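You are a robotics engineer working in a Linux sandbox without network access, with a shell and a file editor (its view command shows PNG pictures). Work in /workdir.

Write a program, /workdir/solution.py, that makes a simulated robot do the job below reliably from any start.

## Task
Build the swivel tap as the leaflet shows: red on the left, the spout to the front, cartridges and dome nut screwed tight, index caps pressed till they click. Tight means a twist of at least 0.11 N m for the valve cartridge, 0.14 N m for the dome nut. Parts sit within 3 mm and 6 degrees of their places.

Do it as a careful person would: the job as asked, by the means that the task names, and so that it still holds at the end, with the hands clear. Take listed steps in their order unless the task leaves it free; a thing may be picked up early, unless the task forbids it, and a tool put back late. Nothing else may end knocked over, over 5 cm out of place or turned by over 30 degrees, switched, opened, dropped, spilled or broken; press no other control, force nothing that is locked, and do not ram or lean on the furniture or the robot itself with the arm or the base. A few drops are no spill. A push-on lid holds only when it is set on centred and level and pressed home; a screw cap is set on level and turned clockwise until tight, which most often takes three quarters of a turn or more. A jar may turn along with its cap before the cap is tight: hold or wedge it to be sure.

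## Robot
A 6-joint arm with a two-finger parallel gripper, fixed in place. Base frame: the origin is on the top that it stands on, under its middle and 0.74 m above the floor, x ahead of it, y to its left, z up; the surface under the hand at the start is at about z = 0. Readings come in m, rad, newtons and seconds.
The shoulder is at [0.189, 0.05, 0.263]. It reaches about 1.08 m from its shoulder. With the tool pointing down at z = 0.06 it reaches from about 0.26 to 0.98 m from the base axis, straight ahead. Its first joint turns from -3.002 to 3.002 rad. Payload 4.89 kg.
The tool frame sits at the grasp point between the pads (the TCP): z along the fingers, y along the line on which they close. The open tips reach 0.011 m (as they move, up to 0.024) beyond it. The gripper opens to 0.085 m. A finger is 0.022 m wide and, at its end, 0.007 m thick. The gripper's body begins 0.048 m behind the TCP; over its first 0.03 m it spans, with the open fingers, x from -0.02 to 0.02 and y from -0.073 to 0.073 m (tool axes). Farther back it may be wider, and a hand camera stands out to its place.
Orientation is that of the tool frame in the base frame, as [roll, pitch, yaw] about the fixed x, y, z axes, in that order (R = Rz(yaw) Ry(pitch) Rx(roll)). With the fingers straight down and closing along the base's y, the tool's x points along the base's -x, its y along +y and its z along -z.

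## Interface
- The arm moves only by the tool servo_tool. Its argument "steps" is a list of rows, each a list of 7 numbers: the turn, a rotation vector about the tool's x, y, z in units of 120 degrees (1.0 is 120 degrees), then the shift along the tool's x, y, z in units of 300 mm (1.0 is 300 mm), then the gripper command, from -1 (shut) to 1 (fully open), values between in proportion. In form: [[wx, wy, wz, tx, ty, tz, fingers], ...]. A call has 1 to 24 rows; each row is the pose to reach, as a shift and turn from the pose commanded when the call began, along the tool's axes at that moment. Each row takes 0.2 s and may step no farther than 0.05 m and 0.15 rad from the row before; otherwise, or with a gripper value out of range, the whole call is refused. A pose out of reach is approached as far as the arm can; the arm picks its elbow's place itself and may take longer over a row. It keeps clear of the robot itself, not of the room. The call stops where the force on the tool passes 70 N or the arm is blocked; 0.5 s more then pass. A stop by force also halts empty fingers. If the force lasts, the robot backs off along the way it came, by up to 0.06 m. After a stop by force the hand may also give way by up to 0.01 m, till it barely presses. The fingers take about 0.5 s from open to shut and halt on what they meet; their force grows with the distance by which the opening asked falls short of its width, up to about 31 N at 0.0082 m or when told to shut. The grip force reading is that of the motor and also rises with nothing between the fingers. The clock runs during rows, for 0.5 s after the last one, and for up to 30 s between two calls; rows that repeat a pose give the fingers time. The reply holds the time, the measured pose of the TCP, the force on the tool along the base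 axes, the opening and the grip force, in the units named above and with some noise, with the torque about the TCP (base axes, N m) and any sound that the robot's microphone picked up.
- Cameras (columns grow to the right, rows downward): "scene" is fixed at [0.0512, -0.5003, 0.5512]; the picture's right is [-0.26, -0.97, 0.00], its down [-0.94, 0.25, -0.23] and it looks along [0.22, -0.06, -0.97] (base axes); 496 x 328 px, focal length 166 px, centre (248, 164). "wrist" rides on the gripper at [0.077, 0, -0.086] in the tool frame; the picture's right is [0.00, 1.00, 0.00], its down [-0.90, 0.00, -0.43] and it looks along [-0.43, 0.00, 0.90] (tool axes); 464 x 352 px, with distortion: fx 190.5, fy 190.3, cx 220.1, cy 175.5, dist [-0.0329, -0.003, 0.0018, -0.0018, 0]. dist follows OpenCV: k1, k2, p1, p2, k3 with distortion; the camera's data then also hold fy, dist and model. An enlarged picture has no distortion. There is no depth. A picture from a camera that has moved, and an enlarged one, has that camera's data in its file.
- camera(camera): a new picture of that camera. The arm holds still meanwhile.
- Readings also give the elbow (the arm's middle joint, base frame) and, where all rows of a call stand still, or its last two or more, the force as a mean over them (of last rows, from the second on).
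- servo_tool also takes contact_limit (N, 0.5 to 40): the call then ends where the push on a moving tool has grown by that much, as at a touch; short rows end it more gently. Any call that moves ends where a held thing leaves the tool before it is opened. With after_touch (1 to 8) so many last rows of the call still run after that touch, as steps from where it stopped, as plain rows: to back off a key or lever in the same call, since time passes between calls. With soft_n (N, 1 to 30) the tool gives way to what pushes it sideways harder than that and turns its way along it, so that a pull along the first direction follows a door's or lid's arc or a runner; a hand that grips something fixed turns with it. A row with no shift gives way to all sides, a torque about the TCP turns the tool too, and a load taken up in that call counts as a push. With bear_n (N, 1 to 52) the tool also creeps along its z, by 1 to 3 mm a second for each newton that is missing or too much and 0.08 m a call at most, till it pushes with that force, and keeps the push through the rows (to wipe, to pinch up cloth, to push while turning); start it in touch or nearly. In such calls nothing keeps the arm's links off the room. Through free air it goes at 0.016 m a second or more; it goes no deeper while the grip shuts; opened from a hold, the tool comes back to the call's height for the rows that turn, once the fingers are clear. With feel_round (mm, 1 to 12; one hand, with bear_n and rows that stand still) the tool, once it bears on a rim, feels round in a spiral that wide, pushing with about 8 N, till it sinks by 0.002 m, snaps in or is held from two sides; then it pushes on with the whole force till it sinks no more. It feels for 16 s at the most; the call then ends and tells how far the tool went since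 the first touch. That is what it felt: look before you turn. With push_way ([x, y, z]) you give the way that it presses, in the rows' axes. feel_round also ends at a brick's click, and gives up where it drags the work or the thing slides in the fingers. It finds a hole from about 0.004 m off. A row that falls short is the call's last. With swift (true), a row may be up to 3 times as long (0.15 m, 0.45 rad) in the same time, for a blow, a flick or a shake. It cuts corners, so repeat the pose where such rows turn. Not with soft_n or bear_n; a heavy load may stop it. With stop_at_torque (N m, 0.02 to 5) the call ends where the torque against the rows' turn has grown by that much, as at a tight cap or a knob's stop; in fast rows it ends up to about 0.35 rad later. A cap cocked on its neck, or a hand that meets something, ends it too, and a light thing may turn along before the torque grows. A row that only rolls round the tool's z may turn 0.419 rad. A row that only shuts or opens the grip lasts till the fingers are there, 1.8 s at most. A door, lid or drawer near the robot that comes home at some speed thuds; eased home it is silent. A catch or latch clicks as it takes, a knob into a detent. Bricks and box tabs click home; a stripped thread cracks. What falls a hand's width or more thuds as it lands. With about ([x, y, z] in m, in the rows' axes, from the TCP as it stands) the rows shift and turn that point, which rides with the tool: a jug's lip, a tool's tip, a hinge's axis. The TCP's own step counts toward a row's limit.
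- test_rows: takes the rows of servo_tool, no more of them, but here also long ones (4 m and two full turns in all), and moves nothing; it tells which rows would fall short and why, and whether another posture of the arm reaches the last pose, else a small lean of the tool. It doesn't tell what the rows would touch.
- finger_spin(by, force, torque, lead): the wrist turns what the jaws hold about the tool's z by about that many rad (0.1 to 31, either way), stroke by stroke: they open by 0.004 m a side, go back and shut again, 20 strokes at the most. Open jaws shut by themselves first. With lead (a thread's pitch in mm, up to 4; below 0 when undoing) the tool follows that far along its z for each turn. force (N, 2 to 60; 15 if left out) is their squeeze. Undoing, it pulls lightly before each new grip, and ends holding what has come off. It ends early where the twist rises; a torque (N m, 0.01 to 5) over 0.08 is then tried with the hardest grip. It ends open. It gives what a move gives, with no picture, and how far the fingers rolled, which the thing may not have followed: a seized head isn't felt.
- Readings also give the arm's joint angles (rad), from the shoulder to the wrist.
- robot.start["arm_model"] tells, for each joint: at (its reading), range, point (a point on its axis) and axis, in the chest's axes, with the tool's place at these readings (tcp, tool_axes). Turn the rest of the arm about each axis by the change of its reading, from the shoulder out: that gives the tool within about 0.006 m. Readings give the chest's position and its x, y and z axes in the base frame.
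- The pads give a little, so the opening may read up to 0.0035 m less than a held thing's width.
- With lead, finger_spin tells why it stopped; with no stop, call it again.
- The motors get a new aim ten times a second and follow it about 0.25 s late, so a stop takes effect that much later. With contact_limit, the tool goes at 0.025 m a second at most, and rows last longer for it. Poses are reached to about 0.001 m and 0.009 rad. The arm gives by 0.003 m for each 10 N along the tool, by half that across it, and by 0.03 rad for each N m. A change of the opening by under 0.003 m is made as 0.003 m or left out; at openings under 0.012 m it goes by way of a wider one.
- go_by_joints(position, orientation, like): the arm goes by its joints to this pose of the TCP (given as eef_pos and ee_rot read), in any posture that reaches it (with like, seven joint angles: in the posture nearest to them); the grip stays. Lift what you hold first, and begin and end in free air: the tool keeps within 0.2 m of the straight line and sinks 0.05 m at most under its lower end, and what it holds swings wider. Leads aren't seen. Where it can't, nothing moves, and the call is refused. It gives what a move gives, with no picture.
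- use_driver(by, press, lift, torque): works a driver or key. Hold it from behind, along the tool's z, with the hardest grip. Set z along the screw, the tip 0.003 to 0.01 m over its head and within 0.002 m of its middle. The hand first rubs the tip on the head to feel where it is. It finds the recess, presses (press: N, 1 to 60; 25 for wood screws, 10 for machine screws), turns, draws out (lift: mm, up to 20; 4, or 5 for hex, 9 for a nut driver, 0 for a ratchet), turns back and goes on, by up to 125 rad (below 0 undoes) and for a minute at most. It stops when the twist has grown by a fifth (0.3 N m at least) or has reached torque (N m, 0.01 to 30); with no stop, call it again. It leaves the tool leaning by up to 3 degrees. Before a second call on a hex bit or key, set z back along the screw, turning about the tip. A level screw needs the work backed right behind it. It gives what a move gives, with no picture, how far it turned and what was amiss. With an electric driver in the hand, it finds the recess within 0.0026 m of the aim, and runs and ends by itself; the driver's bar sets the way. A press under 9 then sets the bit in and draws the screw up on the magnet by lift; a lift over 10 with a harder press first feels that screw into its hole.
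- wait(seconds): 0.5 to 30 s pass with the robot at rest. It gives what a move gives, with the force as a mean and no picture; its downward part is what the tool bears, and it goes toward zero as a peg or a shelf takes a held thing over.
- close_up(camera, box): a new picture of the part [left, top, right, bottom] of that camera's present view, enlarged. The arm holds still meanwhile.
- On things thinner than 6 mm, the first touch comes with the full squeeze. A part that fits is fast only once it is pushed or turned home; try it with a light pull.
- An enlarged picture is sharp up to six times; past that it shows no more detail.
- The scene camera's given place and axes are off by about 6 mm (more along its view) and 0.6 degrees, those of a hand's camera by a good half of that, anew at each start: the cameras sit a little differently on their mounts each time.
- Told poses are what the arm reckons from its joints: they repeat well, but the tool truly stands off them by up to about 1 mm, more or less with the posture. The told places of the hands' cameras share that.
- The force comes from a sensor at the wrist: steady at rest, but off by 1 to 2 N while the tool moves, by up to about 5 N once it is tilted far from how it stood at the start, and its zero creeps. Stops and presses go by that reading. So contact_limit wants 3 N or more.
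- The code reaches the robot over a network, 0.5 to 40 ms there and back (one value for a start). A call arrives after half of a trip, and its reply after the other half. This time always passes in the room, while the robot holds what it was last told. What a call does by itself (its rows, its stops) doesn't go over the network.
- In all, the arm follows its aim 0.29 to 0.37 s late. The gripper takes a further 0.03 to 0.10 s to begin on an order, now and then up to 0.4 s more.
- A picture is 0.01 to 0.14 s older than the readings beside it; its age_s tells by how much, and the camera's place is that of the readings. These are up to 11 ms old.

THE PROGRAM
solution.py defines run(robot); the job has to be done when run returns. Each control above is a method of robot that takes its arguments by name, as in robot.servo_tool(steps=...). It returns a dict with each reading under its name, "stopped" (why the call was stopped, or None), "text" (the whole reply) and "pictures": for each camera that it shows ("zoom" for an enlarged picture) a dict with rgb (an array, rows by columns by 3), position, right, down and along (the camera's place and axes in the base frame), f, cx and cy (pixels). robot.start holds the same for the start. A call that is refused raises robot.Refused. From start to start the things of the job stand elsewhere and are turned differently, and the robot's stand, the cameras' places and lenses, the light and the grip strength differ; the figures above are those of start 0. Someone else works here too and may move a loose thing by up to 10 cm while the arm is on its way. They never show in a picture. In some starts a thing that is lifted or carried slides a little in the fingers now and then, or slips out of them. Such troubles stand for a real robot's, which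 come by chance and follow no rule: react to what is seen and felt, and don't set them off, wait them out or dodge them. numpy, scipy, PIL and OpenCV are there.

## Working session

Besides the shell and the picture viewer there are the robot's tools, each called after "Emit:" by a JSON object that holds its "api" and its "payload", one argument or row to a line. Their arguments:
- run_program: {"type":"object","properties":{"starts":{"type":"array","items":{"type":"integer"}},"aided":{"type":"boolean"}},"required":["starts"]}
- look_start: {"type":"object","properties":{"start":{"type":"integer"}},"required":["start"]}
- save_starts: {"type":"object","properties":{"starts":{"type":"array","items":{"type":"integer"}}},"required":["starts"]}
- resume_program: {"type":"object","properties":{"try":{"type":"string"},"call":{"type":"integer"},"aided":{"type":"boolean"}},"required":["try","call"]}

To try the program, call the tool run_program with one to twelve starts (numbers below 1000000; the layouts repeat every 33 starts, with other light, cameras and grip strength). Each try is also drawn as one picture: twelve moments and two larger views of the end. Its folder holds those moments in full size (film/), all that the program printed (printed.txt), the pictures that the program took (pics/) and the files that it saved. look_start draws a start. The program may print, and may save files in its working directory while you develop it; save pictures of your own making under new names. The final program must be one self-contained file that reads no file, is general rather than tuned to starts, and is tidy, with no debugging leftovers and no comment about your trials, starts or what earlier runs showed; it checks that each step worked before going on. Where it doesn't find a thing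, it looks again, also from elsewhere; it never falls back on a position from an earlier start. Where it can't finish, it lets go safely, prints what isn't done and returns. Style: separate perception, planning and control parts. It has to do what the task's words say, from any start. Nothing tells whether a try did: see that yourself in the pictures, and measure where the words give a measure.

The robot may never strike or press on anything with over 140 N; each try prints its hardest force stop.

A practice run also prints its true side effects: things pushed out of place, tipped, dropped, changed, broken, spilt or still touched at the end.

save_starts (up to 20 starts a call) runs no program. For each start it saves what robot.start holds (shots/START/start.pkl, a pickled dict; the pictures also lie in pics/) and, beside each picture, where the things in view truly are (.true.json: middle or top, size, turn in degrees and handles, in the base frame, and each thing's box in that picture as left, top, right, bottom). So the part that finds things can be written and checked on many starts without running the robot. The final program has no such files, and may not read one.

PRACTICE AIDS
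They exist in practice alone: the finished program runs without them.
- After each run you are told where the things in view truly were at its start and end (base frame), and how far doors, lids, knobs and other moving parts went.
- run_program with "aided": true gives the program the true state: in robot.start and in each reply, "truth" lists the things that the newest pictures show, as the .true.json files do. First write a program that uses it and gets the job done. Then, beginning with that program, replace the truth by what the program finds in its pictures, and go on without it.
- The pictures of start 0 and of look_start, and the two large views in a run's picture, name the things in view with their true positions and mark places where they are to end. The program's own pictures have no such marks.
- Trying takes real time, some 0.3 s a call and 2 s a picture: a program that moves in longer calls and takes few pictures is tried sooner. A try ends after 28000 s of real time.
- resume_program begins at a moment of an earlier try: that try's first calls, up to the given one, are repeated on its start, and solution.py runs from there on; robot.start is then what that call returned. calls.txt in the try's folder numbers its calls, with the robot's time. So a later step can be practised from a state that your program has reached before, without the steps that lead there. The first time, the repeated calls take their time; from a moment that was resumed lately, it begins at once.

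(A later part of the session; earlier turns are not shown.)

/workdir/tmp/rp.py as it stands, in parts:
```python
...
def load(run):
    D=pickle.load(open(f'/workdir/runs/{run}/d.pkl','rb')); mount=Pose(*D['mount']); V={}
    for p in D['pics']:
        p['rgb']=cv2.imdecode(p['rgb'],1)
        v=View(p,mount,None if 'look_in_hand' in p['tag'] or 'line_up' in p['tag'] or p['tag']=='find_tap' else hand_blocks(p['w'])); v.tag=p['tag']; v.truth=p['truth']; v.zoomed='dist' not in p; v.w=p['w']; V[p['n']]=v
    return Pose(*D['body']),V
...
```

```bash
cd /workdir && awk '/build red/{f=1} /build blue/{f=0} f' runs/027_start18/log.txt | grep -v '^        <' | sed 's/  */ /g' | awk '/survey/{s=1} /make_room/{s=0} !s' | cut -c1-190 | grep -v 'servo_ 2 \|look_from\|!! pick\|!! fetch\|make_room\|^ fetch\|^ pick\|recover\|go #.*> >\|\] > 0' | sed -n 8,90p; cat > tmp/stand.py <<'E'
import pickle,sys,glob,numpy as np
for f in sorted(glob.glob(f'/workdir/runs/{sys.argv[1]}_*/d.pkl')):
    D=pickle.load(open(f,'rb')); T={}
    for p in D['pics']:
        for u in p['truth'] or []:
            if u['name'] in ('peg stand','leaflet','masking tape roll'): T.setdefault(u['name'],[]).append((*u['centre'],u['yaw'],p['n']))
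    print(f.split('/')[3],{k:(int(np.linalg.norm(np.array(v[-1][:3])-v[0][:3])*1e3),v[-1][3]-v[0][3],'#%d'%v[-1][4]) for k,v in T.items()})
E
python3 tmp/stand.py 027
```

```text
 #55 71s servo_ 8 {'contact_limit': 6} [388.5, -342.7, 54.6] F [-0.1, 0.3, 0.5] w 36.4 0.0 
 #56 72s servo_ 4 {'contact_limit': 6} [388.7, -342.6, 45.1] F [0.0, 0.3, 0.8] w 36.4 0.1 
 #57 73s servo_ 1 [388.7, -342.6, 45.2] F [-0.1, 0.4, 1.1] w 24.5 29.8 
 INJECT red cartridge 0.12968507248614441
 #58 76s servo_ 5 {'contact_limit': 15} [388.5, -342.7, 84.8] F [0.2, 0.3, -1.0] w 24.5 29.5 
 #59 77s servo_ 5 [388.7, -343.1, 118.8] F [0.3, 0.2, -1.3] w 24.5 29.5 
 set_on <red cartridge [676.8, -167.1, 62.0] lean 0.0 yaw 90.1 s 1.00>
 #61 81s servo_ 12 [532.7, -254.1, 155.0] F [-0.3, 0.1, 0.2] w 0.0 21.9 stopped: the held thing left the tool (injected)
 !! go a free move ended early: stopped: the held thing left the tool (injected)
 !! set_on a free move ended early: stopped: the held thing left the tool (injected)
 let_go
 #62 82s servo_ 1 [532.7, -254.1, 154.9] F [-0.4, 0.1, -0.1] w 7.9 0.2 
 #63 83s servo_ 5 [532.6, -254.9, 200.2] F [0.2, 0.4, -0.1] w 7.9 0.1 
 grasp <red cartridge [425.4, -290.6, 32.3] lean 104.2 yaw -148.3 s 0.78>
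 #92 134s servo_ 8 [443.7, -323.2, 189.3] F [0.7, 0.0, 0.2] w 7.9 0.0 
 #95 136s servo_ 7 [373.5, -363.0, 189.2] F [0.3, 0.1, 0.3] w 7.9 0.1 
 #98 139s servo_ 9 [512.6, -282.5, 189.6] F [-0.1, -0.1, 0.2] w 7.9 0.1 
 fallen 3 guess <red cartridge [425.4, -290.6, 32.3] lean 104.2 yaw -148.3 s 0.78> -> <red cartridge [424.7, -289.8, 32.6] lean 105.1 yaw -148.3 s 0.77> centre [407.0, -261.1, 23.5] [([0.407
 #100 refused row 21, 22, 23, 24 (row 21: the arm would meet the robot's body; short by 0.012 m and 0.0 rad; no clear postur
 #101 refused row 18, 19, 20 (row 18: the arm would meet the robot's body; short by 0.012 m and 0.0 rad; no clear posture re
 #103 143s servo_ 8 [414.5, -273.6, 118.5] F [0.3, 0.5, 0.7] w 7.9 0.1 
 go #103 -> <opt 6.00 [414.6, -273.4, 118.8] <grip shift 39.0 tilt 105>> 0.0s
 #104 144s servo_ 1 [414.5, -273.6, 118.5] F [0.5, 0.2, 0.6] w 38.9 0.1 
 #106 148s servo_ 9 {'contact_limit': 6} [414.8, -273.7, 54.1] F [0.2, 0.1, 0.8] w 38.9 0.1 
 #111 153s servo_ 4 {'contact_limit': 6} [413.9, -273.4, 44.3] F [0.0, 0.4, 0.7] w 38.9 0.1 
 #112 154s servo_ 1 [414.0, -273.3, 44.4] F [0.1, 0.5, 0.7] w 26.8 30.1 
 #113 157s servo_ 5 {'contact_limit': 15} [413.7, -273.8, 84.6] F [-0.1, 0.4, -0.9] w 26.8 29.4 
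 #114 158s servo_ 5 [413.9, -273.6, 118.6] F [0.0, 0.2, -0.9] w 26.8 29.8 
 set_down
 #116 161s servo_ 10 [400.8, -74.9, 126.3] F [0.2, 0.2, -0.6] w 26.8 30.3 
 #117 165s servo_ 10 {'contact_limit': 5} [400.4, -75.0, 51.2] F [0.1, 0.0, -0.1] w 26.8 30.1 
 #118 168s servo_ 24 {'contact_limit': 4} [400.7, -75.5, 29.7] F [0.7, 0.1, 0.7] w 26.8 30.1 stopped in row 13: the force on the tool changed by as much as was asked; the commanded pose now 
 #119 169s servo_ 1 [400.6, -75.4, 29.7] F [0.1, 0.4, 0.4] w 39.6 0.0 
 #120 171s servo_ 8 [400.5, -74.8, 126.6] F [0.1, 0.6, -0.4] w 39.6 0.1 
 grasp <red cartridge [400.7, -92.7, 17.9] lean 99.0 yaw 180.0 s 1.00>
 #122 174s servo_ 8 [384.6, -126.2, 177.3] F [0.1, 0.6, 0.3] w 39.6 0.0 
 !! go there is no way to get there
 #125 176s servo_ 7 [461.6, -146.6, 177.6] F [-0.4, 0.5, 0.2] w 39.6 0.0 
 fallen 2 guess <red cartridge [400.7, -92.7, 17.9] lean 99.0 yaw 180.0 s 1.00> -> <red cartridge [408.1, -94.9, 16.5] lean 99.2 yaw -178.8 s 0.81> centre [407.3, -60.4, 10.9] [([0.407, -0.0
 #128 181s servo_ 14 [407.2, -61.1, 120.1] F [1.5, 0.9, 0.8] w 39.6 0.0 
 go #128 -> <opt 3.61 [407.4, -61.0, 119.7] <grip stand 39.0 tilt 55>> 0.0s
 #129 182s servo_ 1 [407.2, -61.1, 120.1] F [1.3, 0.8, 1.0] w 39.6 0.1 
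 #131 187s servo_ 11 {'contact_limit': 6} [406.8, -61.0, 38.2] F [1.4, 1.5, 0.9] w 39.6 0.0 
 #136 192s servo_ 4 {'contact_limit': 6} [406.9, -61.8, 28.8] F [1.2, 1.1, 0.9] w 39.6 0.0 
 #137 193s servo_ 1 [407.0, -61.7, 29.0] F [1.2, 1.3, 1.2] w 25.6 30.0 
 #138 196s servo_ 5 {'contact_limit': 15} [406.9, -62.1, 68.6] F [1.7, 1.3, -0.6] w 25.6 30.2 
 #139 197s servo_ 6 [407.4, -62.0, 119.7] F [0.9, 0.7, -0.8] w 25.6 30.1 
 set_down
 #141 203s servo_ 24 [416.8, -57.0, 158.8] F [-0.9, 1.6, -3.1] w 25.6 30.0 
 #142 204s servo_ 3 [417.0, -57.4, 126.3] F [-0.6, 1.3, -2.6] w 25.6 30.2 
 #143 208s servo_ 10 {'contact_limit': 5} [416.6, -57.4, 51.4] F [-0.3, 1.3, -2.6] w 25.6 29.5 
 #144 211s servo_ 24 {'contact_limit': 4} [416.8, -57.0, 31.5] F [-0.8, 1.3, -1.6] w 25.6 30.2 stopped in row 12: the force on the tool changed by as much as was asked; the commanded pose no
 #145 212s servo_ 1 [416.8, -57.0, 31.5] F [-1.0, 1.6, -2.2] w 38.9 0.1 
 #146 214s servo_ 8 [416.4, -56.9, 126.5] F [-1.1, 1.6, -2.9] w 38.9 0.2 
 grasp <red cartridge [425.6, -42.6, 0.0] lean 0.0 yaw 150.0 s 1.00>
 #148 219s servo_ 16 [425.7, -43.3, 118.9] F [0.1, 0.4, 0.5] w 38.9 0.0 
 go #148 -> <opt 0.00 [425.6, -42.6, 118.9] <grip fit 36.0 tilt 0>> 0.0s
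 #149 220s servo_ 1 [425.7, -43.4, 118.8] F [-0.1, 0.4, 0.5] w 35.6 0.1 
 look_closely #150 <red cartridge [425.6, -42.6, 0.0] lean 0.0 yaw 150.0 s 1.00> -> <red cartridge [426.5, -40.4, 0.0] lean 0.0 yaw 150.0 s 0.98> 0.1s
 truth valve cartridge [0.426, -0.041, 0.035] 180.0 0
 #152 224s servo_ 9 {'contact_limit': 6} [426.4, -40.1, 48.7] F [0.0, 0.3, 0.7] w 35.6 0.1 
 #153 226s servo_ 4 {'contact_limit': 6} [426.6, -40.2, 39.0] F [0.0, 0.2, 0.6] w 35.6 0.0 
 #154 226s servo_ 1 [426.6, -40.2, 39.0] F [0.2, 0.8, 1.1] w 24.5 29.9 
 #155 229s servo_ 5 {'contact_limit': 15} [426.3, -40.1, 78.8] F [-0.1, 0.3, -1.2] w 7.9 30.1 
 #156 230s servo_ 5 [426.0, -39.8, 119.3] F [-0.2, 0.4, -0.9] w 7.9 29.7 
 let_go
 #157 236s servo_ 15 {'contact_limit': 20} [426.2, -39.8, 235.2] F [0.3, -0.1, -1.0] w 7.9 29.5 
 set_down
 #159 238s servo_ 7 [425.6, 7.1, 178.7] F [0.0, 0.1, -0.2] w 7.9 30.0 
 #160 242s servo_ 10 {'contact_limit': 5} [425.4, 7.1, 103.7] F [0.0, 0.3, 0.1] w 7.9 29.7 
 #161 247s servo_ 24 {'contact_limit': 4} [426.1, 7.2, 62.4] F [0.3, 0.3, 0.9] w 7.9 29.5 stopped in row 23: the force on the tool changed by as much as was asked; the commanded pose now lie
 #162 248s servo_ 1 [426.1, 7.3, 62.3] F [-0.1, 0.6, 0.5] w 36.0 0.2 
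 #163 250s servo_ 9 [425.4, 7.3, 179.0] F [-0.1, 0.2, -0.3] w 36.0 0.1 
 #164 251s servo_ 1 [425.4, 7.3, 179.0] F [0.2, 0.4, -0.3] w 43.9 0.0 
 #165 253s servo_ 4 [425.2, 7.6, 199.8] F [0.0, 0.6, -0.3] w 43.9 0.0 
 grasp <red cartridge [427.3, 7.7, 0.0] lean 0.0 yaw 0.0 s 0.49>
 #194 299s servo_ 8 [426.6, 7.4, 119.6] F [0.3, 0.3, 0.3] w 43.9 0.0 
 go #194 -> <opt 0.00 [427.3, 7.7, 118.9] <grip fit 36.0 tilt 0>> 0.0s
 #195 300s servo_ 1 [426.6, 7.4, 119.5] F [0.3, 0.4, 0.3] w 36.0 0.0 
 look_closely #196 <red cartridge [427.3, 7.7, 0.0] lean 0.0 yaw 0.0 s 0.49> -> <red cartridge [426.3, 7.9, 0.0] lean 0.0 yaw 0.0 s 0.98> 0.1s
 truth valve cartridge [0.426, 0.007, 0.035] -174.0 0
 #202 309s servo_ 9 {'contact_limit': 6} [425.6, 7.6, 48.9] F [0.1, 0.8, 0.7] w 36.0 0.1 
 #207 314s servo_ 4 {'contact_limit': 6} [426.0, 8.4, 39.1] F [0.1, 0.6, 0.8] w 36.0 0.1 
027_start11 {'leaflet': (0, 0.0, '#514'), 'peg stand': (0, 0.0, '#517'), 'masking tape roll': (0, 0.0, '#414')}
027_start13 {'leaflet': (0, 0.0, '#367'), 'peg stand': (0, 0.0, '#370'), 'masking tape roll': (0, 0.0, '#327')}
027_start15 {'peg stand': (4, -2.0, '#476'), 'leaflet': (35, -2.0, '#462'), 'masking tape roll': (0, 0.0, '#376')}
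027_start18 {'masking tape roll': (0, 0.0, '#574'), 'peg stand': (0, 0.0, '#611'), 'leaflet': (0, 0.0, '#608')}
027_start2 {'peg stand': (0, 1.0, '#419'), 'leaflet': (0, 0.0, '#419'), 'masking tape roll': (0, 0.0, '#366')}
027_start3 {'leaflet': (0, 0.0, '#437'), 'peg stand': (1, 0.0, '#437'), 'masking tape roll': (0, 0.0, '#401')}
```

```bash
cd /workdir; ls dev dev/src tmp | head -150; wc -l dev/src/*; cat dev/build.sh; cat tmp/sm.sh tmp/lg.sh tmp/stand.py
```

```text
dev:
build.sh
collect.py
exp1.py
exp_drop.py
exp_fall.py
inject.py
lib0.py
probe.py
sol.py
src
src_021
tail.py
trace.py
vis0.py

dev/src:
00_head.py
10_kit.py
20_view.py
22_rims.py
24_parts.py
30_plan.py
32_choose.py
40_control.py
50_job.py

tmp:
a.png
b.png
cal1.py
cal2.py
data.py
f_022_start8.pkl
f_025_start1.pkl
f_025_start12.pkl
f_025_start16.pkl
f_025_start17.pkl
f_025_start5.pkl
f_025_start7.pkl
f_025_start9.pkl
g1.py
g2.py
g3.py
g_025_start1.pkl
g_025_start12.pkl
g_025_start16.pkl
g_025_start17.pkl
g_025_start5.pkl
g_025_start7.pkl
g_025_start9.pkl
h1.py
lay.py
lg.sh
lh.py
lk.py
m_scene0.png
m_scene1.png
m_wrist0.png
m_wrist1.png
mont.py
o1
o2
prop.pkl
rp.py
showpk.py
sm.sh
stand.py
t1.py
t10.py
t2.py
t20.py
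t21.py
t22.py
t23.py
t24.py
t25.py
t26.py
t27.py
t28.py
t29.py
t3.py
t30.py
t31.py
t32.py
t33.py
t34.py
t35.py
t36.py
t37.py
t38.py
t39.py
t4.py
t40.py
t41.py
t42.py
t43.py
t44.py
t45.py
t46.py
t47.py
t48.py
t49.py
t5.py
t50.py
t6.py
t7.py
t8.py
t9.py
t_body.py
t_cal.py
v1.py
v2.py
v3.py
    91 dev/src/00_head.py
   188 dev/src/10_kit.py
   164 dev/src/20_view.py
   237 dev/src/22_rims.py
   320 dev/src/24_parts.py
   177 dev/src/30_plan.py
   274 dev/src/32_choose.py
   174 dev/src/40_control.py
   481 dev/src/50_job.py
  2106 total
#!/bin/bash
# usage: build.sh [tail.py]
cd /workdir/dev
cat src/[0-9]*.py > sol.py
if [ -n "$1" ]; then cat sol.py $1 > ../solution.py; else cp sol.py ../solution.py; fi
python3 -m py_compile ../solution.py && wc -l ../solution.py
#!/bin/bash
# summary of a batch: sm.sh 020
for d in $(ls -d /workdir/runs/$1_* | sort -V); do echo "== $(basename $d) $(tail -1 $d/printed.txt | cut -c1-80)"; grep -n '!! \|SLID\|Traceback\|Error\|swing_spout\|take_again\|feel_round' $d/log.txt | awk '{$1=$1};1' | awk -F'!! [a-z_]* ' '{ if (NF>1) { if ($2==last) next; last=$2 } else last=""; print}' | sed 's/held \(#[0-9]*\) <\([a-z ]*\)\[.*-> <.*lean/held \1 \2 lean/; s/yaw [-0-9.]* //' | cut -c1-150 | head -${2:-8}; done
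#!/bin/bash
# lg.sh RUN [from-pattern] : the log without plain moves and survey lists
grep -v '^      #\|^        <\|^ *go #\|look_closely #' /workdir/runs/$1/log.txt | sed 's/^ *//' | cut -c1-${2:-230}
import pickle,sys,glob,numpy as np
for f in sorted(glob.glob(f'/workdir/runs/{sys.argv[1]}_*/d.pkl')):
    D=pickle.load(open(f,'rb')); T={}
    for p in D['pics']:
        for u in p['truth'] or []:
            if u['name'] in ('peg stand','leaflet','masking tape roll'): T.setdefault(u['name'],[]).append((*u['centre'],u['yaw'],p['n']))
    print(f.split('/')[3],{k:(int(np.linalg.norm(np.array(v[-1][:3])-v[0][:3])*1e3),v[-1][3]-v[0][3],'#%d'%v[-1][4]) for k,v in T.items()})
```

```bash
cd /workdir; cat dev/src/00_head.py dev/src/10_kit.py dev/src/50_job.py
```

```text
"""Build the swivel tap from its loose parts, in the order of the leaflet.

The file has five sections: the kit's measures, perception, planning, control and the job.
Lengths are in m and angles in rad, in the robot's base frame unless something else is said.
"""
from contextlib import suppress
from dataclasses import dataclass
from functools import lru_cache
from itertools import islice, product
from typing import NamedTuple

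import cv2
import numpy as np
from scipy import ndimage
from scipy.optimize import least_squares, minimize
from scipy.spatial.transform import Rotation

MM = 1e-3
UP = np.array([0.0, 0.0, 1.0])


class Pose(NamedTuple):
    """A frame: its origin, and its axes as the columns of a matrix."""
    p: np.ndarray
    R: np.ndarray

    def to_base(self, points):
        return np.asarray(points, float) @ self.R.T + self.p

    def to_local(self, points):
        return (np.asarray(points, float) - self.p) @ self.R

    def carry(self, local):
        """The pose in the base frame of a pose given in this frame."""
        return Pose(self.to_base(local.p), self.R @ local.R)

    def inverse(self):
        return Pose(-self.p @ self.R, self.R.T)

    def shifted(self, shift):
        return Pose(self.p + shift, self.R)

    def at_height(self, z):
        return Pose(point(self.p, z), self.R)


def point(xy, z):
    return np.array([xy[0], xy[1], z], float)


def heading(angle):
    """Level unit vectors at these angles."""
    angle = np.asarray(angle, float)
    return np.stack([np.cos(angle), np.sin(angle), np.zeros_like(angle)], -1)


def bearing(vector):
    return np.arctan2(vector[1], vector[0])


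def turn(rotation_vector):
    return Rotation.from_rotvec(rotation_vector).as_matrix()


def turn_between(R0, R1):
    """The rotation vector from R0 to R1, in the axes of R0."""
    return Rotation.from_matrix(R0.T @ R1).as_rotvec()


def wrap(angle, period=2 * np.pi):
    return (angle + period / 2) % period - period / 2


def unit(vectors):
    return vectors / np.linalg.norm(vectors, axis=-1, keepdims=True)


def lean(frame):
    """The angle between a frame's z axis and the vertical."""
    return np.arccos(np.clip(frame.R[2, 2], -1, 1))


def gap(a, b):
    """Level distance between two points."""
    return np.hypot(a[0] - b[0], a[1] - b[1])


def circle(count):
    return heading(np.arange(count) * 2 * np.pi / count)


# ======================================================================================
# The kit and the hand
# ======================================================================================

@dataclass(frozen=True, eq=False)
class Kind:
    """A sort of part. Each is round about its z axis; its heights count from its foot."""
    name: str
    steps: tuple         # (radius, height) up to which it is that thick, from the foot on
    rims: tuple          # (radius, height) of each sharp circle that shows from above
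    held_rims: tuple     # the same as it shows aslant, between the fingers
    bands: tuple         # (look, inner radius, outer radius, height) of what shows from above
    rests: tuple         # heights of the foot over the table at which it may stand waiting
    shows: float         # share of its rims that shows on the tap, more than the tap has without it
    width: float         # across the place where it is gripped
    tips: float          # height of the fingertips in the grip
    entry: float         # height of the foot over the table where it first meets the tap
    set_on: float        # the same when it is set on, before it is screwed, pressed or let go
    seat: float          # the same when it is home

    @property
    def radius(self):
        return max(radius for radius, _ in self.steps)

    @property
    def height(self):
        return self.steps[-1][1]


def _kind(name, steps, rims, bands, shows, held_rims=None, rests=(0,), **measures):
    """A Kind from measures in mm."""
    def metres(values):
        return tuple(value * MM for value in values)

    return Kind(name, *(tuple(map(metres, circles)) for circles in (steps, rims, held_rims or rims)),
                tuple((look, *metres(sizes)) for look, *sizes in bands), metres(rests), shows,
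                **{key: value * MM for key, value in measures.items()})


COLOURS = ('red', 'blue')
CARTRIDGE = {
    colour: _kind(f'{colour} cartridge', steps=[(9, 12), (13.5, 29), (9, 37), (4, 70)],
                  rims=[(9, 37), (4, 69.5)], held_rims=[(9, 36.5), (3, 70)],
                  bands=[(colour, 4.5, 8, 37), ('golden', 0, 2.5, 70), ('plain', 15, 19, 37)],
                  shows=0.8, width=22, tips=15, entry=74, set_on=68, seat=62, rests=(6, 0))
    for colour in COLOURS}
BASE_RING = _kind('base ring', steps=[(24, 10)], rims=[(22.45, 10), (15.6, 10)],
                  bands=[('grey', 16.5, 21.5, 10), ('not grey', 0, 12, 10)],
                  shows=0.72, width=47, tips=1.5, entry=132, set_on=61, seat=58)
BEARING_RING = _kind('bearing ring', steps=[(19, 9)],
                     rims=[(19, 9), (10.45, 9)], held_rims=[(18, 9), (10.45, 8), (19, 1)],
                     bands=[('pale', 12, 17.5, 9), ('not grey', 0, 7, 9)],
                     shows=0.53, width=38, tips=1.5, entry=116, set_on=58, seat=58)
SHROUD = _kind('shroud', steps=[(21, 30)], rims=[(19, 30), (9.65, 30)],
               bands=[('grey', 11, 18, 30), ('not grey', 0, 7, 30)],
               shows=0.75, width=42, tips=12, entry=132, set_on=68, seat=68)
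SPOUT = _kind('spout', steps=[(18, 37)], rims=[(17, 37), (10.35, 37), (18, 36)],
              bands=[('grey', 11.5, 16.5, 37), ('not grey', 0, 7, 37)],
              shows=0.62, width=36, tips=29, entry=116, set_on=67, seat=67, rests=(18, 0))
HANDLE = _kind('handle', steps=[(23, 24)], rims=[(20, 24), (4.45, 24)],
               bands=[('pale', 6, 19, 24), ('not pale', 26, 30, 24), ('not pale', 0, 2.5, 24)],
               shows=0.63, width=45, tips=4, entry=132, set_on=99, seat=99)
NUT = _kind('dome nut', steps=[(17, 20.5)], rims=[(14, 20.5)],
            bands=[('grey', 0, 12, 20.5), ('not grey', 17, 21, 20.5)],
            shows=0.65, width=33, tips=4, entry=116, set_on=115, seat=104.5)
CAP = {
    colour: _kind(f'{colour} cap', steps=[(9.5, 13)],
                  rims=[(8, 13), (9.4, 10), (9.3, 0)], held_rims=[(8, 13), (9.1, 0)],
                  bands=[(colour, 0, 7, 13), ('plain', 13, 17, 13)],
                  shows=0.45, width=19, tips=2, entry=132, set_on=125, seat=123)
    for colour in COLOURS}

# The middle line of the spout's tube, in the spout's frame, where it points along x.
TUBE = np.array([(x, 0, z) for x, z in [(24, 18), (36, 18.5), (48, 24), (60, 29.5), (72, 35), (84, 41), (96, 46.5),
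                                        (108, 52), (121, 51), (130, 41), (132, 27)]]) * MM
TUBE_RADIUS = 9.5 * MM
NOSE_DIP, TUBE_SAG = np.radians(8.5), np.radians(4)    # on the table: standing, and lying on its side
STEM_SAG = np.radians(9)                               # of a cartridge that lies on the table
HEXAGON_WIDTH = 25 * MM                                # between what its flats and its corners measure
UPSIDE_DOWN = np.diag([1.0, -1.0, -1.0])
TOPPLING = (*CARTRIDGE.values(), SPOUT)                # the kinds that are apt to fall over

# The stand, in its own frame: x from the blue cartridge to the red one.
STAND_HALF, STAND_TOP = (110 * MM, 50 * MM), 18 * MM
STAND_PLACES = {'blue': -75 * MM, 'red': -20 * MM, 'peg': 60 * MM}
PEG_RADIUS, PEG_TOP = 9 * MM, 53 * MM

# The body, in its own frame: x to the right as seen from the front, y to the back.
STATION = {'red': -76 * MM, 'middle': 0.0, 'blue': 76 * MM}
DOT_FRONT, DOT_RADIUS = 43.2 * MM, 8 * MM
BOARD_TOP, DECK_TOP, BAR_TOP, SOCKET_TOP, STUD_TOP = 20 * MM, 36 * MM, 58 * MM, 74 * MM, 116 * MM
BOARD_HALF, DECK_HALF, BAR_HALF = (143 * MM, 61 * MM), (131 * MM, 58 * MM), (101 * MM, 26 * MM)
SOCKET_RIMS = (14.3 * MM, 10.5 * MM)
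STUD_RIM = 5 * MM
FITTINGS = {'red': (15 * MM, SOCKET_TOP), 'middle': (10 * MM, STUD_TOP), 'blue': (15 * MM, SOCKET_TOP)}

# The leaflet's steps: what goes on which station.
STEPS = [(CARTRIDGE['red'], 'red'), (CARTRIDGE['blue'], 'blue'),
         (BASE_RING, 'red'), (BASE_RING, 'blue'), (BEARING_RING, 'middle'),
         (SHROUD, 'red'), (SHROUD, 'blue'), (SPOUT, 'middle'),
         (HANDLE, 'red'), (HANDLE, 'blue'), (NUT, 'middle'),
         (CAP['red'], 'red'), (CAP['blue'], 'blue')]

# Pitch in mm and twist in N m of what is screwed; the twist leaves a margin over what is asked.
THREADS = {CARTRIDGE['red']: (2.0, 0.2), CARTRIDGE['blue']: (2.0, 0.2), NUT: (1.75, 0.22)}

# The hand, in the tool frame.
FULL_OPENING = 85 * MM
CAMERA_MOUNT = Pose(np.array([0.0768, 0.0, -0.0862]),
                    Rotation.from_euler('xyz', [-0.4446, 0.0, np.pi / 2]).as_matrix())


def tip_reach(opening):
    """How far the fingertips stand out beyond the TCP; they swing forward as they close."""
    return np.interp(opening / MM, [8, 19, 28, 38, 48, 58, 70, 85],
                     [24.3, 24.1, 23.6, 22.9, 21.3, 19.5, 16.0, 10.8]) * MM


@lru_cache
def solids(kind):
    """The convex pieces that make up a part, each as two rings of points in its frame.

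    They are slimmer than the part by what its rounded edges take from its outline.
    """
    ring, bottoms, rounding = circle(16), [0.0] + [height for _, height in kind.steps], 0.7 * MM
    pieces = [ring * (radius - rounding) + np.multiply.outer([[bottom], [top]], UP)
              for (radius, top), bottom in zip(kind.steps, bottoms)]
    if kind is SPOUT:
        side = np.array([0.0, 1.0, 0.0])
        rings = [place + (TUBE_RADIUS - rounding) * ring @ [side, np.cross(way, side), way]
                 for place, way in zip(TUBE, unit(np.gradient(TUBE, axis=0)))]
        pieces += zip(rings, rings[1:])
    return np.reshape(pieces, (len(pieces), -1, 3))


def on_its_side(kind):
    """The axes with which a cartridge or the spout may lie on the table; x is about level."""
    if kind is SPOUT:
        return [turn([0, TUBE_SAG, 0]) @ turn([side * np.pi / 2, 0, 0]) for side in (1, -1)]
    return [turn([np.pi / 2 + STEM_SAG, 0, 0])]


@dataclass(eq=False)
class Part:
    """A part where it was seen or put: the frame of its foot, with z along its axis."""
    kind: Kind
    frame: Pose
    score: float = 1.0

    @property
    def top(self):
        """The middle of its first rim."""
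        return self.frame.to_base(self.kind.rims[0][1] * UP)

    @property
    def lies(self):
        return lean(self.frame) > 0.5

    @property
    def middle(self):
        return self.frame.to_base(solids(self.kind).mean((0, 1)))

    @property
    def reach(self):
        """How far it reaches from its middle."""
        return np.linalg.norm(self.surface() - self.middle, axis=1).max()

    def surface(self):
        """Points spread over its outside."""
        points = [circle(16) * radius + z * UP for radius, height in self.kind.steps
                  for z in np.linspace(0, height, 4)]
        if self.kind is SPOUT:
            points += [TUBE + TUBE_RADIUS * way for way in (*np.eye(3), *-np.eye(3))]
        return self.frame.to_base(np.concatenate(points))

    def posts(self):
        """Upright cylinders from the table up that enclose it, as (place, radius, top)."""
        if lean(self.frame) < 0.2:
            posts = [(self.frame.p, radius, self.frame.p[2] + height) for radius, height in self.kind.steps]
        else:
            balls = [(self.frame.to_base(z * UP), radius) for radius, height in self.kind.steps
                     for z in np.linspace(0.2, 0.8, 3) * height]
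            posts = [(place, radius, place[2] + radius) for place, radius in balls]
        if self.kind is SPOUT:
            posts += [(place, TUBE_RADIUS, place[2] + TUBE_RADIUS) for place in self.frame.to_base(TUBE)]
        return posts


# ======================================================================================
# The job
# ======================================================================================

class Load(NamedTuple):
    """What is in the hand."""
    part: Part      # as it stood where it was picked up
    grip: Grip


class Job:
    """Looks, plans and moves, step by step, and checks each step before the next."""

    ATTEMPTS = 6
    LOOKOUTS = [(0.48, 0.0), (0.45, -0.17), (0.45, 0.15)]
    CALIBRATION_POSES = [(-2.4, 0, 0.26), (-2.0, -0.05, 0.18), (-0.8, 0.05, 0.18),
                         (0.4, 0, 0.26), (1.0, -0.05, 0.18), (2.4, 0.05, 0.18)]     # spin, x on the body, height
    SURVEYED = (0.62, 0.33)                                                          # half sizes, round the body
    NEAR_SURVEY = [(0, -0.11), (-0.3, -0.11), (-0.3, 0.11), (0, 0.11), (0.3, 0.11), (0.3, -0.11)]
    WIDE_SURVEY = [(0.48, -0.2), (0.16, -0.22), (-0.16, -0.22), (-0.48, -0.2),
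                   (-0.48, 0.2), (-0.16, 0.17), (0.16, 0.17), (0.48, 0.2)]

    def __init__(self, robot):
        self.arm = Arm(robot)
        self.camera = Camera(robot, self.arm)
        self.bench = Bench(None)
        self.planner = Planner(self.arm.kinematics, self.bench)
        self.load = None
        self.to_do = list(STEPS)
        self.surveys = 0
        self.reached_station = False    # whether the part of this step has been on its station

    def run(self):
        try:
            self.find_tap()
            self.calibrate()
            self.survey()
            while self.to_do:
                self.build(*self.to_do[0])
                self.to_do.pop(0)
        except Trouble as trouble:
            print(f'Stopped: {trouble}.')
        self.withdraw()
        for kind, station in self.to_do:
            print(f'Not done: {kind.name} at the {station} station.')

    def build(self, kind, station):
        """One step of the leaflet. After a trouble it looks anew and goes on from what it sees."""
        seated, self.reached_station = self.bench.seated(kind, station), False
        for attempt in range(self.ATTEMPTS):
            try:
                left = self.recover(seated) if attempt else None
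                if left is None:
                    self.make_room(seated)
                    self.fetch(kind)
                    self.set_on(seated)
                else:
                    self.take_again(left, seated)
                self.fasten(seated)
                self.check_seat(seated)
                if kind in (SPOUT, NUT):
                    self.aim_spout()
                self.bench.built.append(seated)
                return
            except Trouble as trouble:
                print(f'{kind.name}: {trouble}.')
        raise Trouble(f'the {kind.name} could not be fitted')

    def recover(self, seated):
        """Frees the hand and looks round; gives the part if it was left on its station."""
        doubted = [seated.kind] + ([] if self.load is None else [self.load.part.kind])
        self.let_go()
        if self.reached_station:
            self.go(self.planner.viewpoints(self.arm.aim, seated.top, 0.2))
            left = self.look_closely(seated, 6 * MM, np.array([0, 5, 10, 20, 30, 45]) * MM)
< truncated lines 355-454 >
...all loose parts anew, each time from slightly different places.

        If some are missing, it looks on from farther out. The doubted kinds may have fallen over.
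        """
        bench, wanted = self.bench, [kind for kind, _ in self.to_do]
        offset = 0.04 * heading(2.4 * self.surveys) * (self.surveys > 0)
        self.surveys += 1
        close_views, whole_views = [], []
        for places in (self.NEAR_SURVEY, self.WIDE_SURVEY):
            for xy in places:
                try:
                    close_views.append(self.look_at(bench.body.to_base(point(xy, 0) + offset), 0.42, 0.2))
                except Trouble:
                    continue
                if bench.ground is None:
                    whole_views.append(self.camera.whole())
            if not close_views:
                continue
            bench.ground = bench.ground or Ground(whole_views, bench.body)
            bench.loose = find_parts(close_views, Grid(bench.body, self.SURVEYED, 1.5 * MM), bench.body, wanted)
            bench.stand = find_stand(bench.loose) or bench.stand
            for kind in TOPPLING:
                if kind in wanted and (kind in doubted or kind not in [part.kind for part in bench.loose]):
                    self.seek_fallen(kind, close_views)
            if len(bench.loose) == len(wanted):
                break

    def seek_fallen(self, kind, views):
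        """Looks for a part by its outline. If it has fallen, that counts instead of what was taken for it."""
        bench, tried = self.bench, []
        others = [part for part in bench.loose if part.kind is not kind]
        for guess in propose_fallen(views, Grid(bench.body, self.SURVEYED, 2.5 * MM), kind, others):
            if len(tried) == 3 or on_body(bench.body, guess.middle) or any(gap(guess.middle, p) < 0.05 for p in tried):
                continue
            tried.append(guess.middle)
            seen = self.look_from_sides(guess)
            if seen is not None:
                if len(others) == len(bench.loose) or lean(seen.frame) > 0.25:
                    bench.loose = others + [seen]
                return

    def look_from_sides(self, part):
        """A part that may lie in any way, as it shows from above and from both sides; None if it doesn't."""
        views, radius = [], part.reach + 0.025
        with suppress(Trouble):
            views.append(self.look_at(part.middle, 0.26, radius))
        above = self.arm.aim
        for side in (-1, 1) if views else ():
            with suppress(Trouble):
                self.go(self.planner.side_steps(above, side))
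                views.append(self.camera.close(part.middle, radius))
        others = [other for other in self.bench.loose + self.bench.built if other.kind is not part.kind]
        return locate_fallen(views, part, others) if views else None

    def view_of(self, part, margin, in_hand=False):
        middle = part.frame.to_base(np.mean([height for _, height in part.kind.rims]) * UP)
        return self.camera.close(middle, part.kind.radius + margin + 0.014, in_hand)

    def look_closely(self, part, search, shifts):
        """What shows of a part near where it should be."""
        view = self.view_of(part, search)
        view.covers = self.bench.on_axis(part.frame.p)
        return locate(view, part, search, shifts)

    def look_in_hand(self):
        """Measures how the held part sits in the fingers; tells whether it shows there."""
        self.check_load()
        seen = locate_held(self.view_of(self.held(), 6 * MM, in_hand=True), self.held())
        if seen.score > 0.7:
            self.load = Load(self.load.part, self.load.grip._replace(hold=seen.frame.inverse().carry(self.arm.pose)))
        return seen.score > 0.7

    # ---- taking and setting down -----------------------------------------------------

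    def make_room(self, seated):
        """Moves away the parts that would be hard to get at once this one is on the tap."""
        for part in self.planner.hemmed_in(self.arm.aim, seated):
            self.pick(part)
            self.set_down()

    def fetch(self, kind):
        """Takes a part of this kind in a grip that it can be fitted with."""
        def best_cost(part):
            return min((option.cost for option in self.planner.grips(self.arm.aim, part)), default=np.inf)

        for _ in range(5):
            parts = [part for part in self.bench.loose if part.kind is kind]
            if not parts:
                raise Trouble('it is nowhere to be seen')
            part = min(parts, key=best_cost)
            self.pick(self.planner.crowding(self.arm.aim, part) or part)
            if self.load.part is part and self.load.grip.use == 'fit':
                return
            self.set_down()
        raise Trouble('no good grip on it was found')

    def approach(self, part):
        """Brings the open hand over a part, which is looked at closely; gives the grip to take."""
        if part.lies:
            seen = self.look_from_sides(part)
            if seen is None:
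                raise Trouble(f'the {part.kind.name} is not where it was')
            part.frame = seen.frame
        for _ in range(3):
            grip = self.go(self.planner.grips(self.arm.aim, part)).grip
            self.arm.set_opening(grip.opening)
            if part.lies:
                break
            shifts = np.array(part.kind.rests) - part.frame.p[2]
            seen = self.look_closely(part, 8 * MM, [0.0, *shifts[(abs(shifts) > MM) & (abs(shifts) < 0.02)]])
            if seen.score < 0.55:
                raise Trouble(f'the {part.kind.name} is not where it was')
            moved, part.frame = np.linalg.norm(seen.frame.p - part.frame.p), seen.frame
            if moved < 4 * MM:
                break
        return grip

    def grasp(self, part):
        """Closes the fingers on a part; gives the height that the hand came from."""
        grip = self.approach(part)
        pose = part.frame.carry(grip.hold)
        above = pose.at_height(self.arm.aim.p[2])
        self.arm.travel(above)
        self.arm.settle_at(above.p)
        if self.arm.probe(pose.p - above.p + 0.01 * UP, 6, 8 * MM):
            raise Trouble(f'the hand met something on its way down to the {part.kind.name}')
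        self.arm.settle_at(pose.p + 0.01 * UP)
        if self.arm.probe(-0.01 * UP, 6, 3 * MM) and self.arm.pose.p[2] > pose.p[2] + 3 * MM:
            raise Trouble(f'the hand met something beside the {part.kind.name}')
        self.arm.set_opening(0)
        if abs(self.arm.opening - grip.width) > 4.5 * MM:
            raise Trouble(f'the fingers did not close on the {part.kind.name} as they should')
        self.load = Load(part, grip)
        return above.p[2]

    def pick(self, part):
        height = self.grasp(part)
        self.bench.loose.remove(part)
        if not part.lies and lean(part.frame) > np.radians(10):    # cocked on a peg or in a hole, it would jam
            self.straighten(part.frame.p)
        if self.arm.probe(0.04 * UP, 15, 8 * MM):
            raise Trouble(f'the {part.kind.name} does not come free')
        self.rise(height)
        self.check_load()

    def check_load(self):
        if self.arm.opening < self.load.grip.width - 6 * MM:
            raise Trouble(f'the {self.load.part.kind.name} has slipped in the fingers')

    def held(self):
        """The held part where the grip has it."""
        return Part(self.load.part.kind, self.arm.pose.carry(self.load.grip.hold.inverse()))

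    def straighten(self, foot):
        """Turns the held part upright, with its foot at this place."""
        axes = self.held().frame.R
        self.arm.travel(Pose(foot, turn(np.cross(axes[:, 2], UP)) @ axes).carry(self.load.grip.hold), pace=0.3)

    def set_down(self):
        """Stands the held part on a free spot of the table."""
        part, grip = self.load
        option = self.go(self.planner.set_downs(self.arm.aim, part, grip))
        if not self.arm.probe(option.target.p - option.above.p + 0.02 * UP, 5, 8 * MM):
            self.arm.probe(-0.048 * UP, 4, 2 * MM)
        self.arm.set_opening(grip.opening)
        self.bench.loose.append(Part(part.kind, option.target.carry(grip.hold.inverse())))
        self.load = None
        self.rise(option.above.p[2])

    def lift_off(self):
        """Draws the held part up till it is higher than the tap; tells whether it came free."""
        start = self.arm.aim
        goal = self.arm.kinematics.raised(start, start.p[2] + self.planner.OVER_TAP - self.held().frame.p[2])
        return goal is start or not self.arm.probe(goal.p - start.p, 20, 8 * MM)

    def let_go(self):
        """Leaves the hand empty and clear of what it was working on."""
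        if self.load is not None and self.arm.opening > 4 * MM:
            part, grip = self.load
            if self.arm.opening < grip.width - 6 * MM:    # it hangs by a thinner place, higher up
                slide = part.kind.height - part.kind.tips - 0.01
                self.load = Load(part, grip._replace(hold=grip.hold.shifted(slide * UP)))
            if self.lift_off():
                self.set_down()
        self.load = None
        self.arm.set_opening(self.arm.opening + 8 * MM)
        self.rise(min(self.arm.aim.p[2] + 0.1, 0.2))

    # ---- fitting ---------------------------------------------------------------------

    def line_up(self, seated):
        """Brings the held part, as the camera shows it, upright over its station."""
        for _ in range(3):
            if not self.look_in_hand():
                raise Trouble('it does not show in the hand')
            frame = self.held().frame
            miss = point(seated.frame.p - frame.p, 0)
            if lean(frame) > np.radians(15):
                raise Trouble('it has tipped in the fingers')
            if lean(frame) > np.radians(1.8):
                self.straighten(frame.p + miss)
            elif np.linalg.norm(miss) > 1.5 * MM:
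                self.arm.settle_at(self.arm.pose.p + miss)
            else:
                return

    def set_on(self, seated):
        """Sets the held part on its station, as far down as it goes without fastening."""
        kind = seated.kind

        def above(height):
            return self.held().frame.p[2] - height

        self.go(self.planner.fittings(self.arm.aim, seated, self.load.grip))
        self.line_up(seated)
        self.reached_station, self.arm.clicks = True, 0
        self.arm.probe(-above(kind.entry + 4 * MM) * UP, 6, 6 * MM)
        self.arm.settle_at(self.arm.pose.p + point(seated.frame.p - self.held().frame.p, 0), 0.3 * MM)
        for limit, feel, slack in ((6, False, 1.2 * MM), (14, False, 1.5 * MM), (12, True, 2.5 * MM)):
            if feel:
                self.arm.bear(10, feel_round=4)
            self.arm.probe(-max(above(kind.set_on) + 2 * MM, MM) * UP, limit, 3 * MM)
            if above(kind.set_on) < slack or self.look_in_hand() and above(kind.set_on) < slack:
                return
        raise Trouble('it does not go on')

    def take_again(self, left, seated):
        """Grips a part that was left on its station, and sets it on anew if it isn't well on."""
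        self.grasp(left)
        well_on = (gap(left.frame.p, seated.frame.p) < 2 * MM and lean(left.frame) < np.radians(3)
                   and left.frame.p[2] < seated.kind.set_on + 2 * MM)
        if not well_on and self.lift_off():
            self.set_on(seated)

    def fasten(self, seated):
        """Screws the part tight or presses it home where it needs that, and takes the hand off."""
        kind, grip = seated.kind, self.load.grip
        self.load = None
        if kind in THREADS:
            slide = grip.hold.p[2] - hold_at(grip.width, kind.tips, 0.0, 0.0).p[2]
            if slide > 3 * MM:
                self.arm.set_opening(grip.width + 10 * MM)
                self.arm.probe(-slide * UP, 6, 3 * MM)
            if not any(self.arm.screw(*THREADS[kind]) for _ in range(5)):
                raise Trouble('it does not get tight')
        self.arm.set_opening(grip.width + 10 * MM)
        self.rise(max(self.arm.aim.p[2] + 0.03, 0.17))
        if kind in CAP.values():
            self.press_home(seated)

    def press_home(self, seated):
        """Presses a cap with the shut fingers, harder and harder, until it has clicked."""
        self.arm.set_opening(0)
        contact = seated.top + tip_reach(0) * UP
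        self.arm.travel(Pose(contact + 8 * MM * UP, self.arm.aim.R))
        for limit in (20, 38):
            self.arm.probe((contact[2] - 0.02 - self.arm.pose.p[2]) * UP, limit, 2 * MM)
            if self.arm.clicks:
                break
        else:
            self.arm.bear(50)
        self.rise(contact[2] + 0.035)
        self.arm.set_opening(0.04)
        if not self.arm.clicks:
            raise Trouble('it did not click')

    def check_seat(self, seated):
        """Looks whether a part sits in its place; in doubt, also from straight above.

        The first look is aslant, so a part that sits too high shows as shifted.
        """
        seen = self.look_closely(seated, 5 * MM, ())
        if seen.score > seated.kind.shows and gap(seen.frame.p, seated.frame.p) < 1.5 * MM:
            return
        self.go(self.planner.viewpoints(self.arm.aim, seated.top, 0.2))
        seen = self.look_closely(seated, 5 * MM, (0.0, 5 * MM, 10 * MM))
        if (seen.score < seated.kind.shows or np.linalg.norm(seen.frame.p - seated.frame.p) > 2.5 * MM
                or lean(seen.frame) > np.radians(5)):
            raise Trouble('it does not sit in its place')

    def aim_spout(self):
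        """Looks where the spout points, and swings it to the front if it is off."""
        seated = self.bench.seated(SPOUT, 'middle')
        for _ in range(3):
            view = self.look_at(seated.frame.to_base(TUBE[4]), 0.28, 0.11)
            seen = find_tube([view], seated, bearing(seated.frame.R[:, 0]) + np.radians(np.arange(-45, 46, 3)))
            error = turn_between(seated.frame.R, seen.frame.R)[2]
            if abs(error) < np.radians(3):
                return
            self.swing_spout(seen, -error)
        raise Trouble('the spout does not point to the front')

    def swing_spout(self, spout, angle):
        """Turns the spout on its post, with its tube loosely between the fingers."""
        option = self.go(self.planner.straddles(self.arm.aim, spout))
        self.arm.set_opening(option.grip.opening)
        if self.arm.probe(option.target.p - option.above.p, 6, 6 * MM):
            raise Trouble('the hand met something beside the spout')
        self.arm.set_opening(option.grip.width)
        self.arm.travel(*(Pose(spout.frame.p, turn(share * angle * UP) @ spout.frame.R).carry(option.grip.hold)
                          for share in (1 / 3, 2 / 3, 1)), pace=0.2)
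        self.arm.set_opening(option.grip.opening)
        self.rise(option.above.p[2])


def run(robot):
    Job(robot).run()
```

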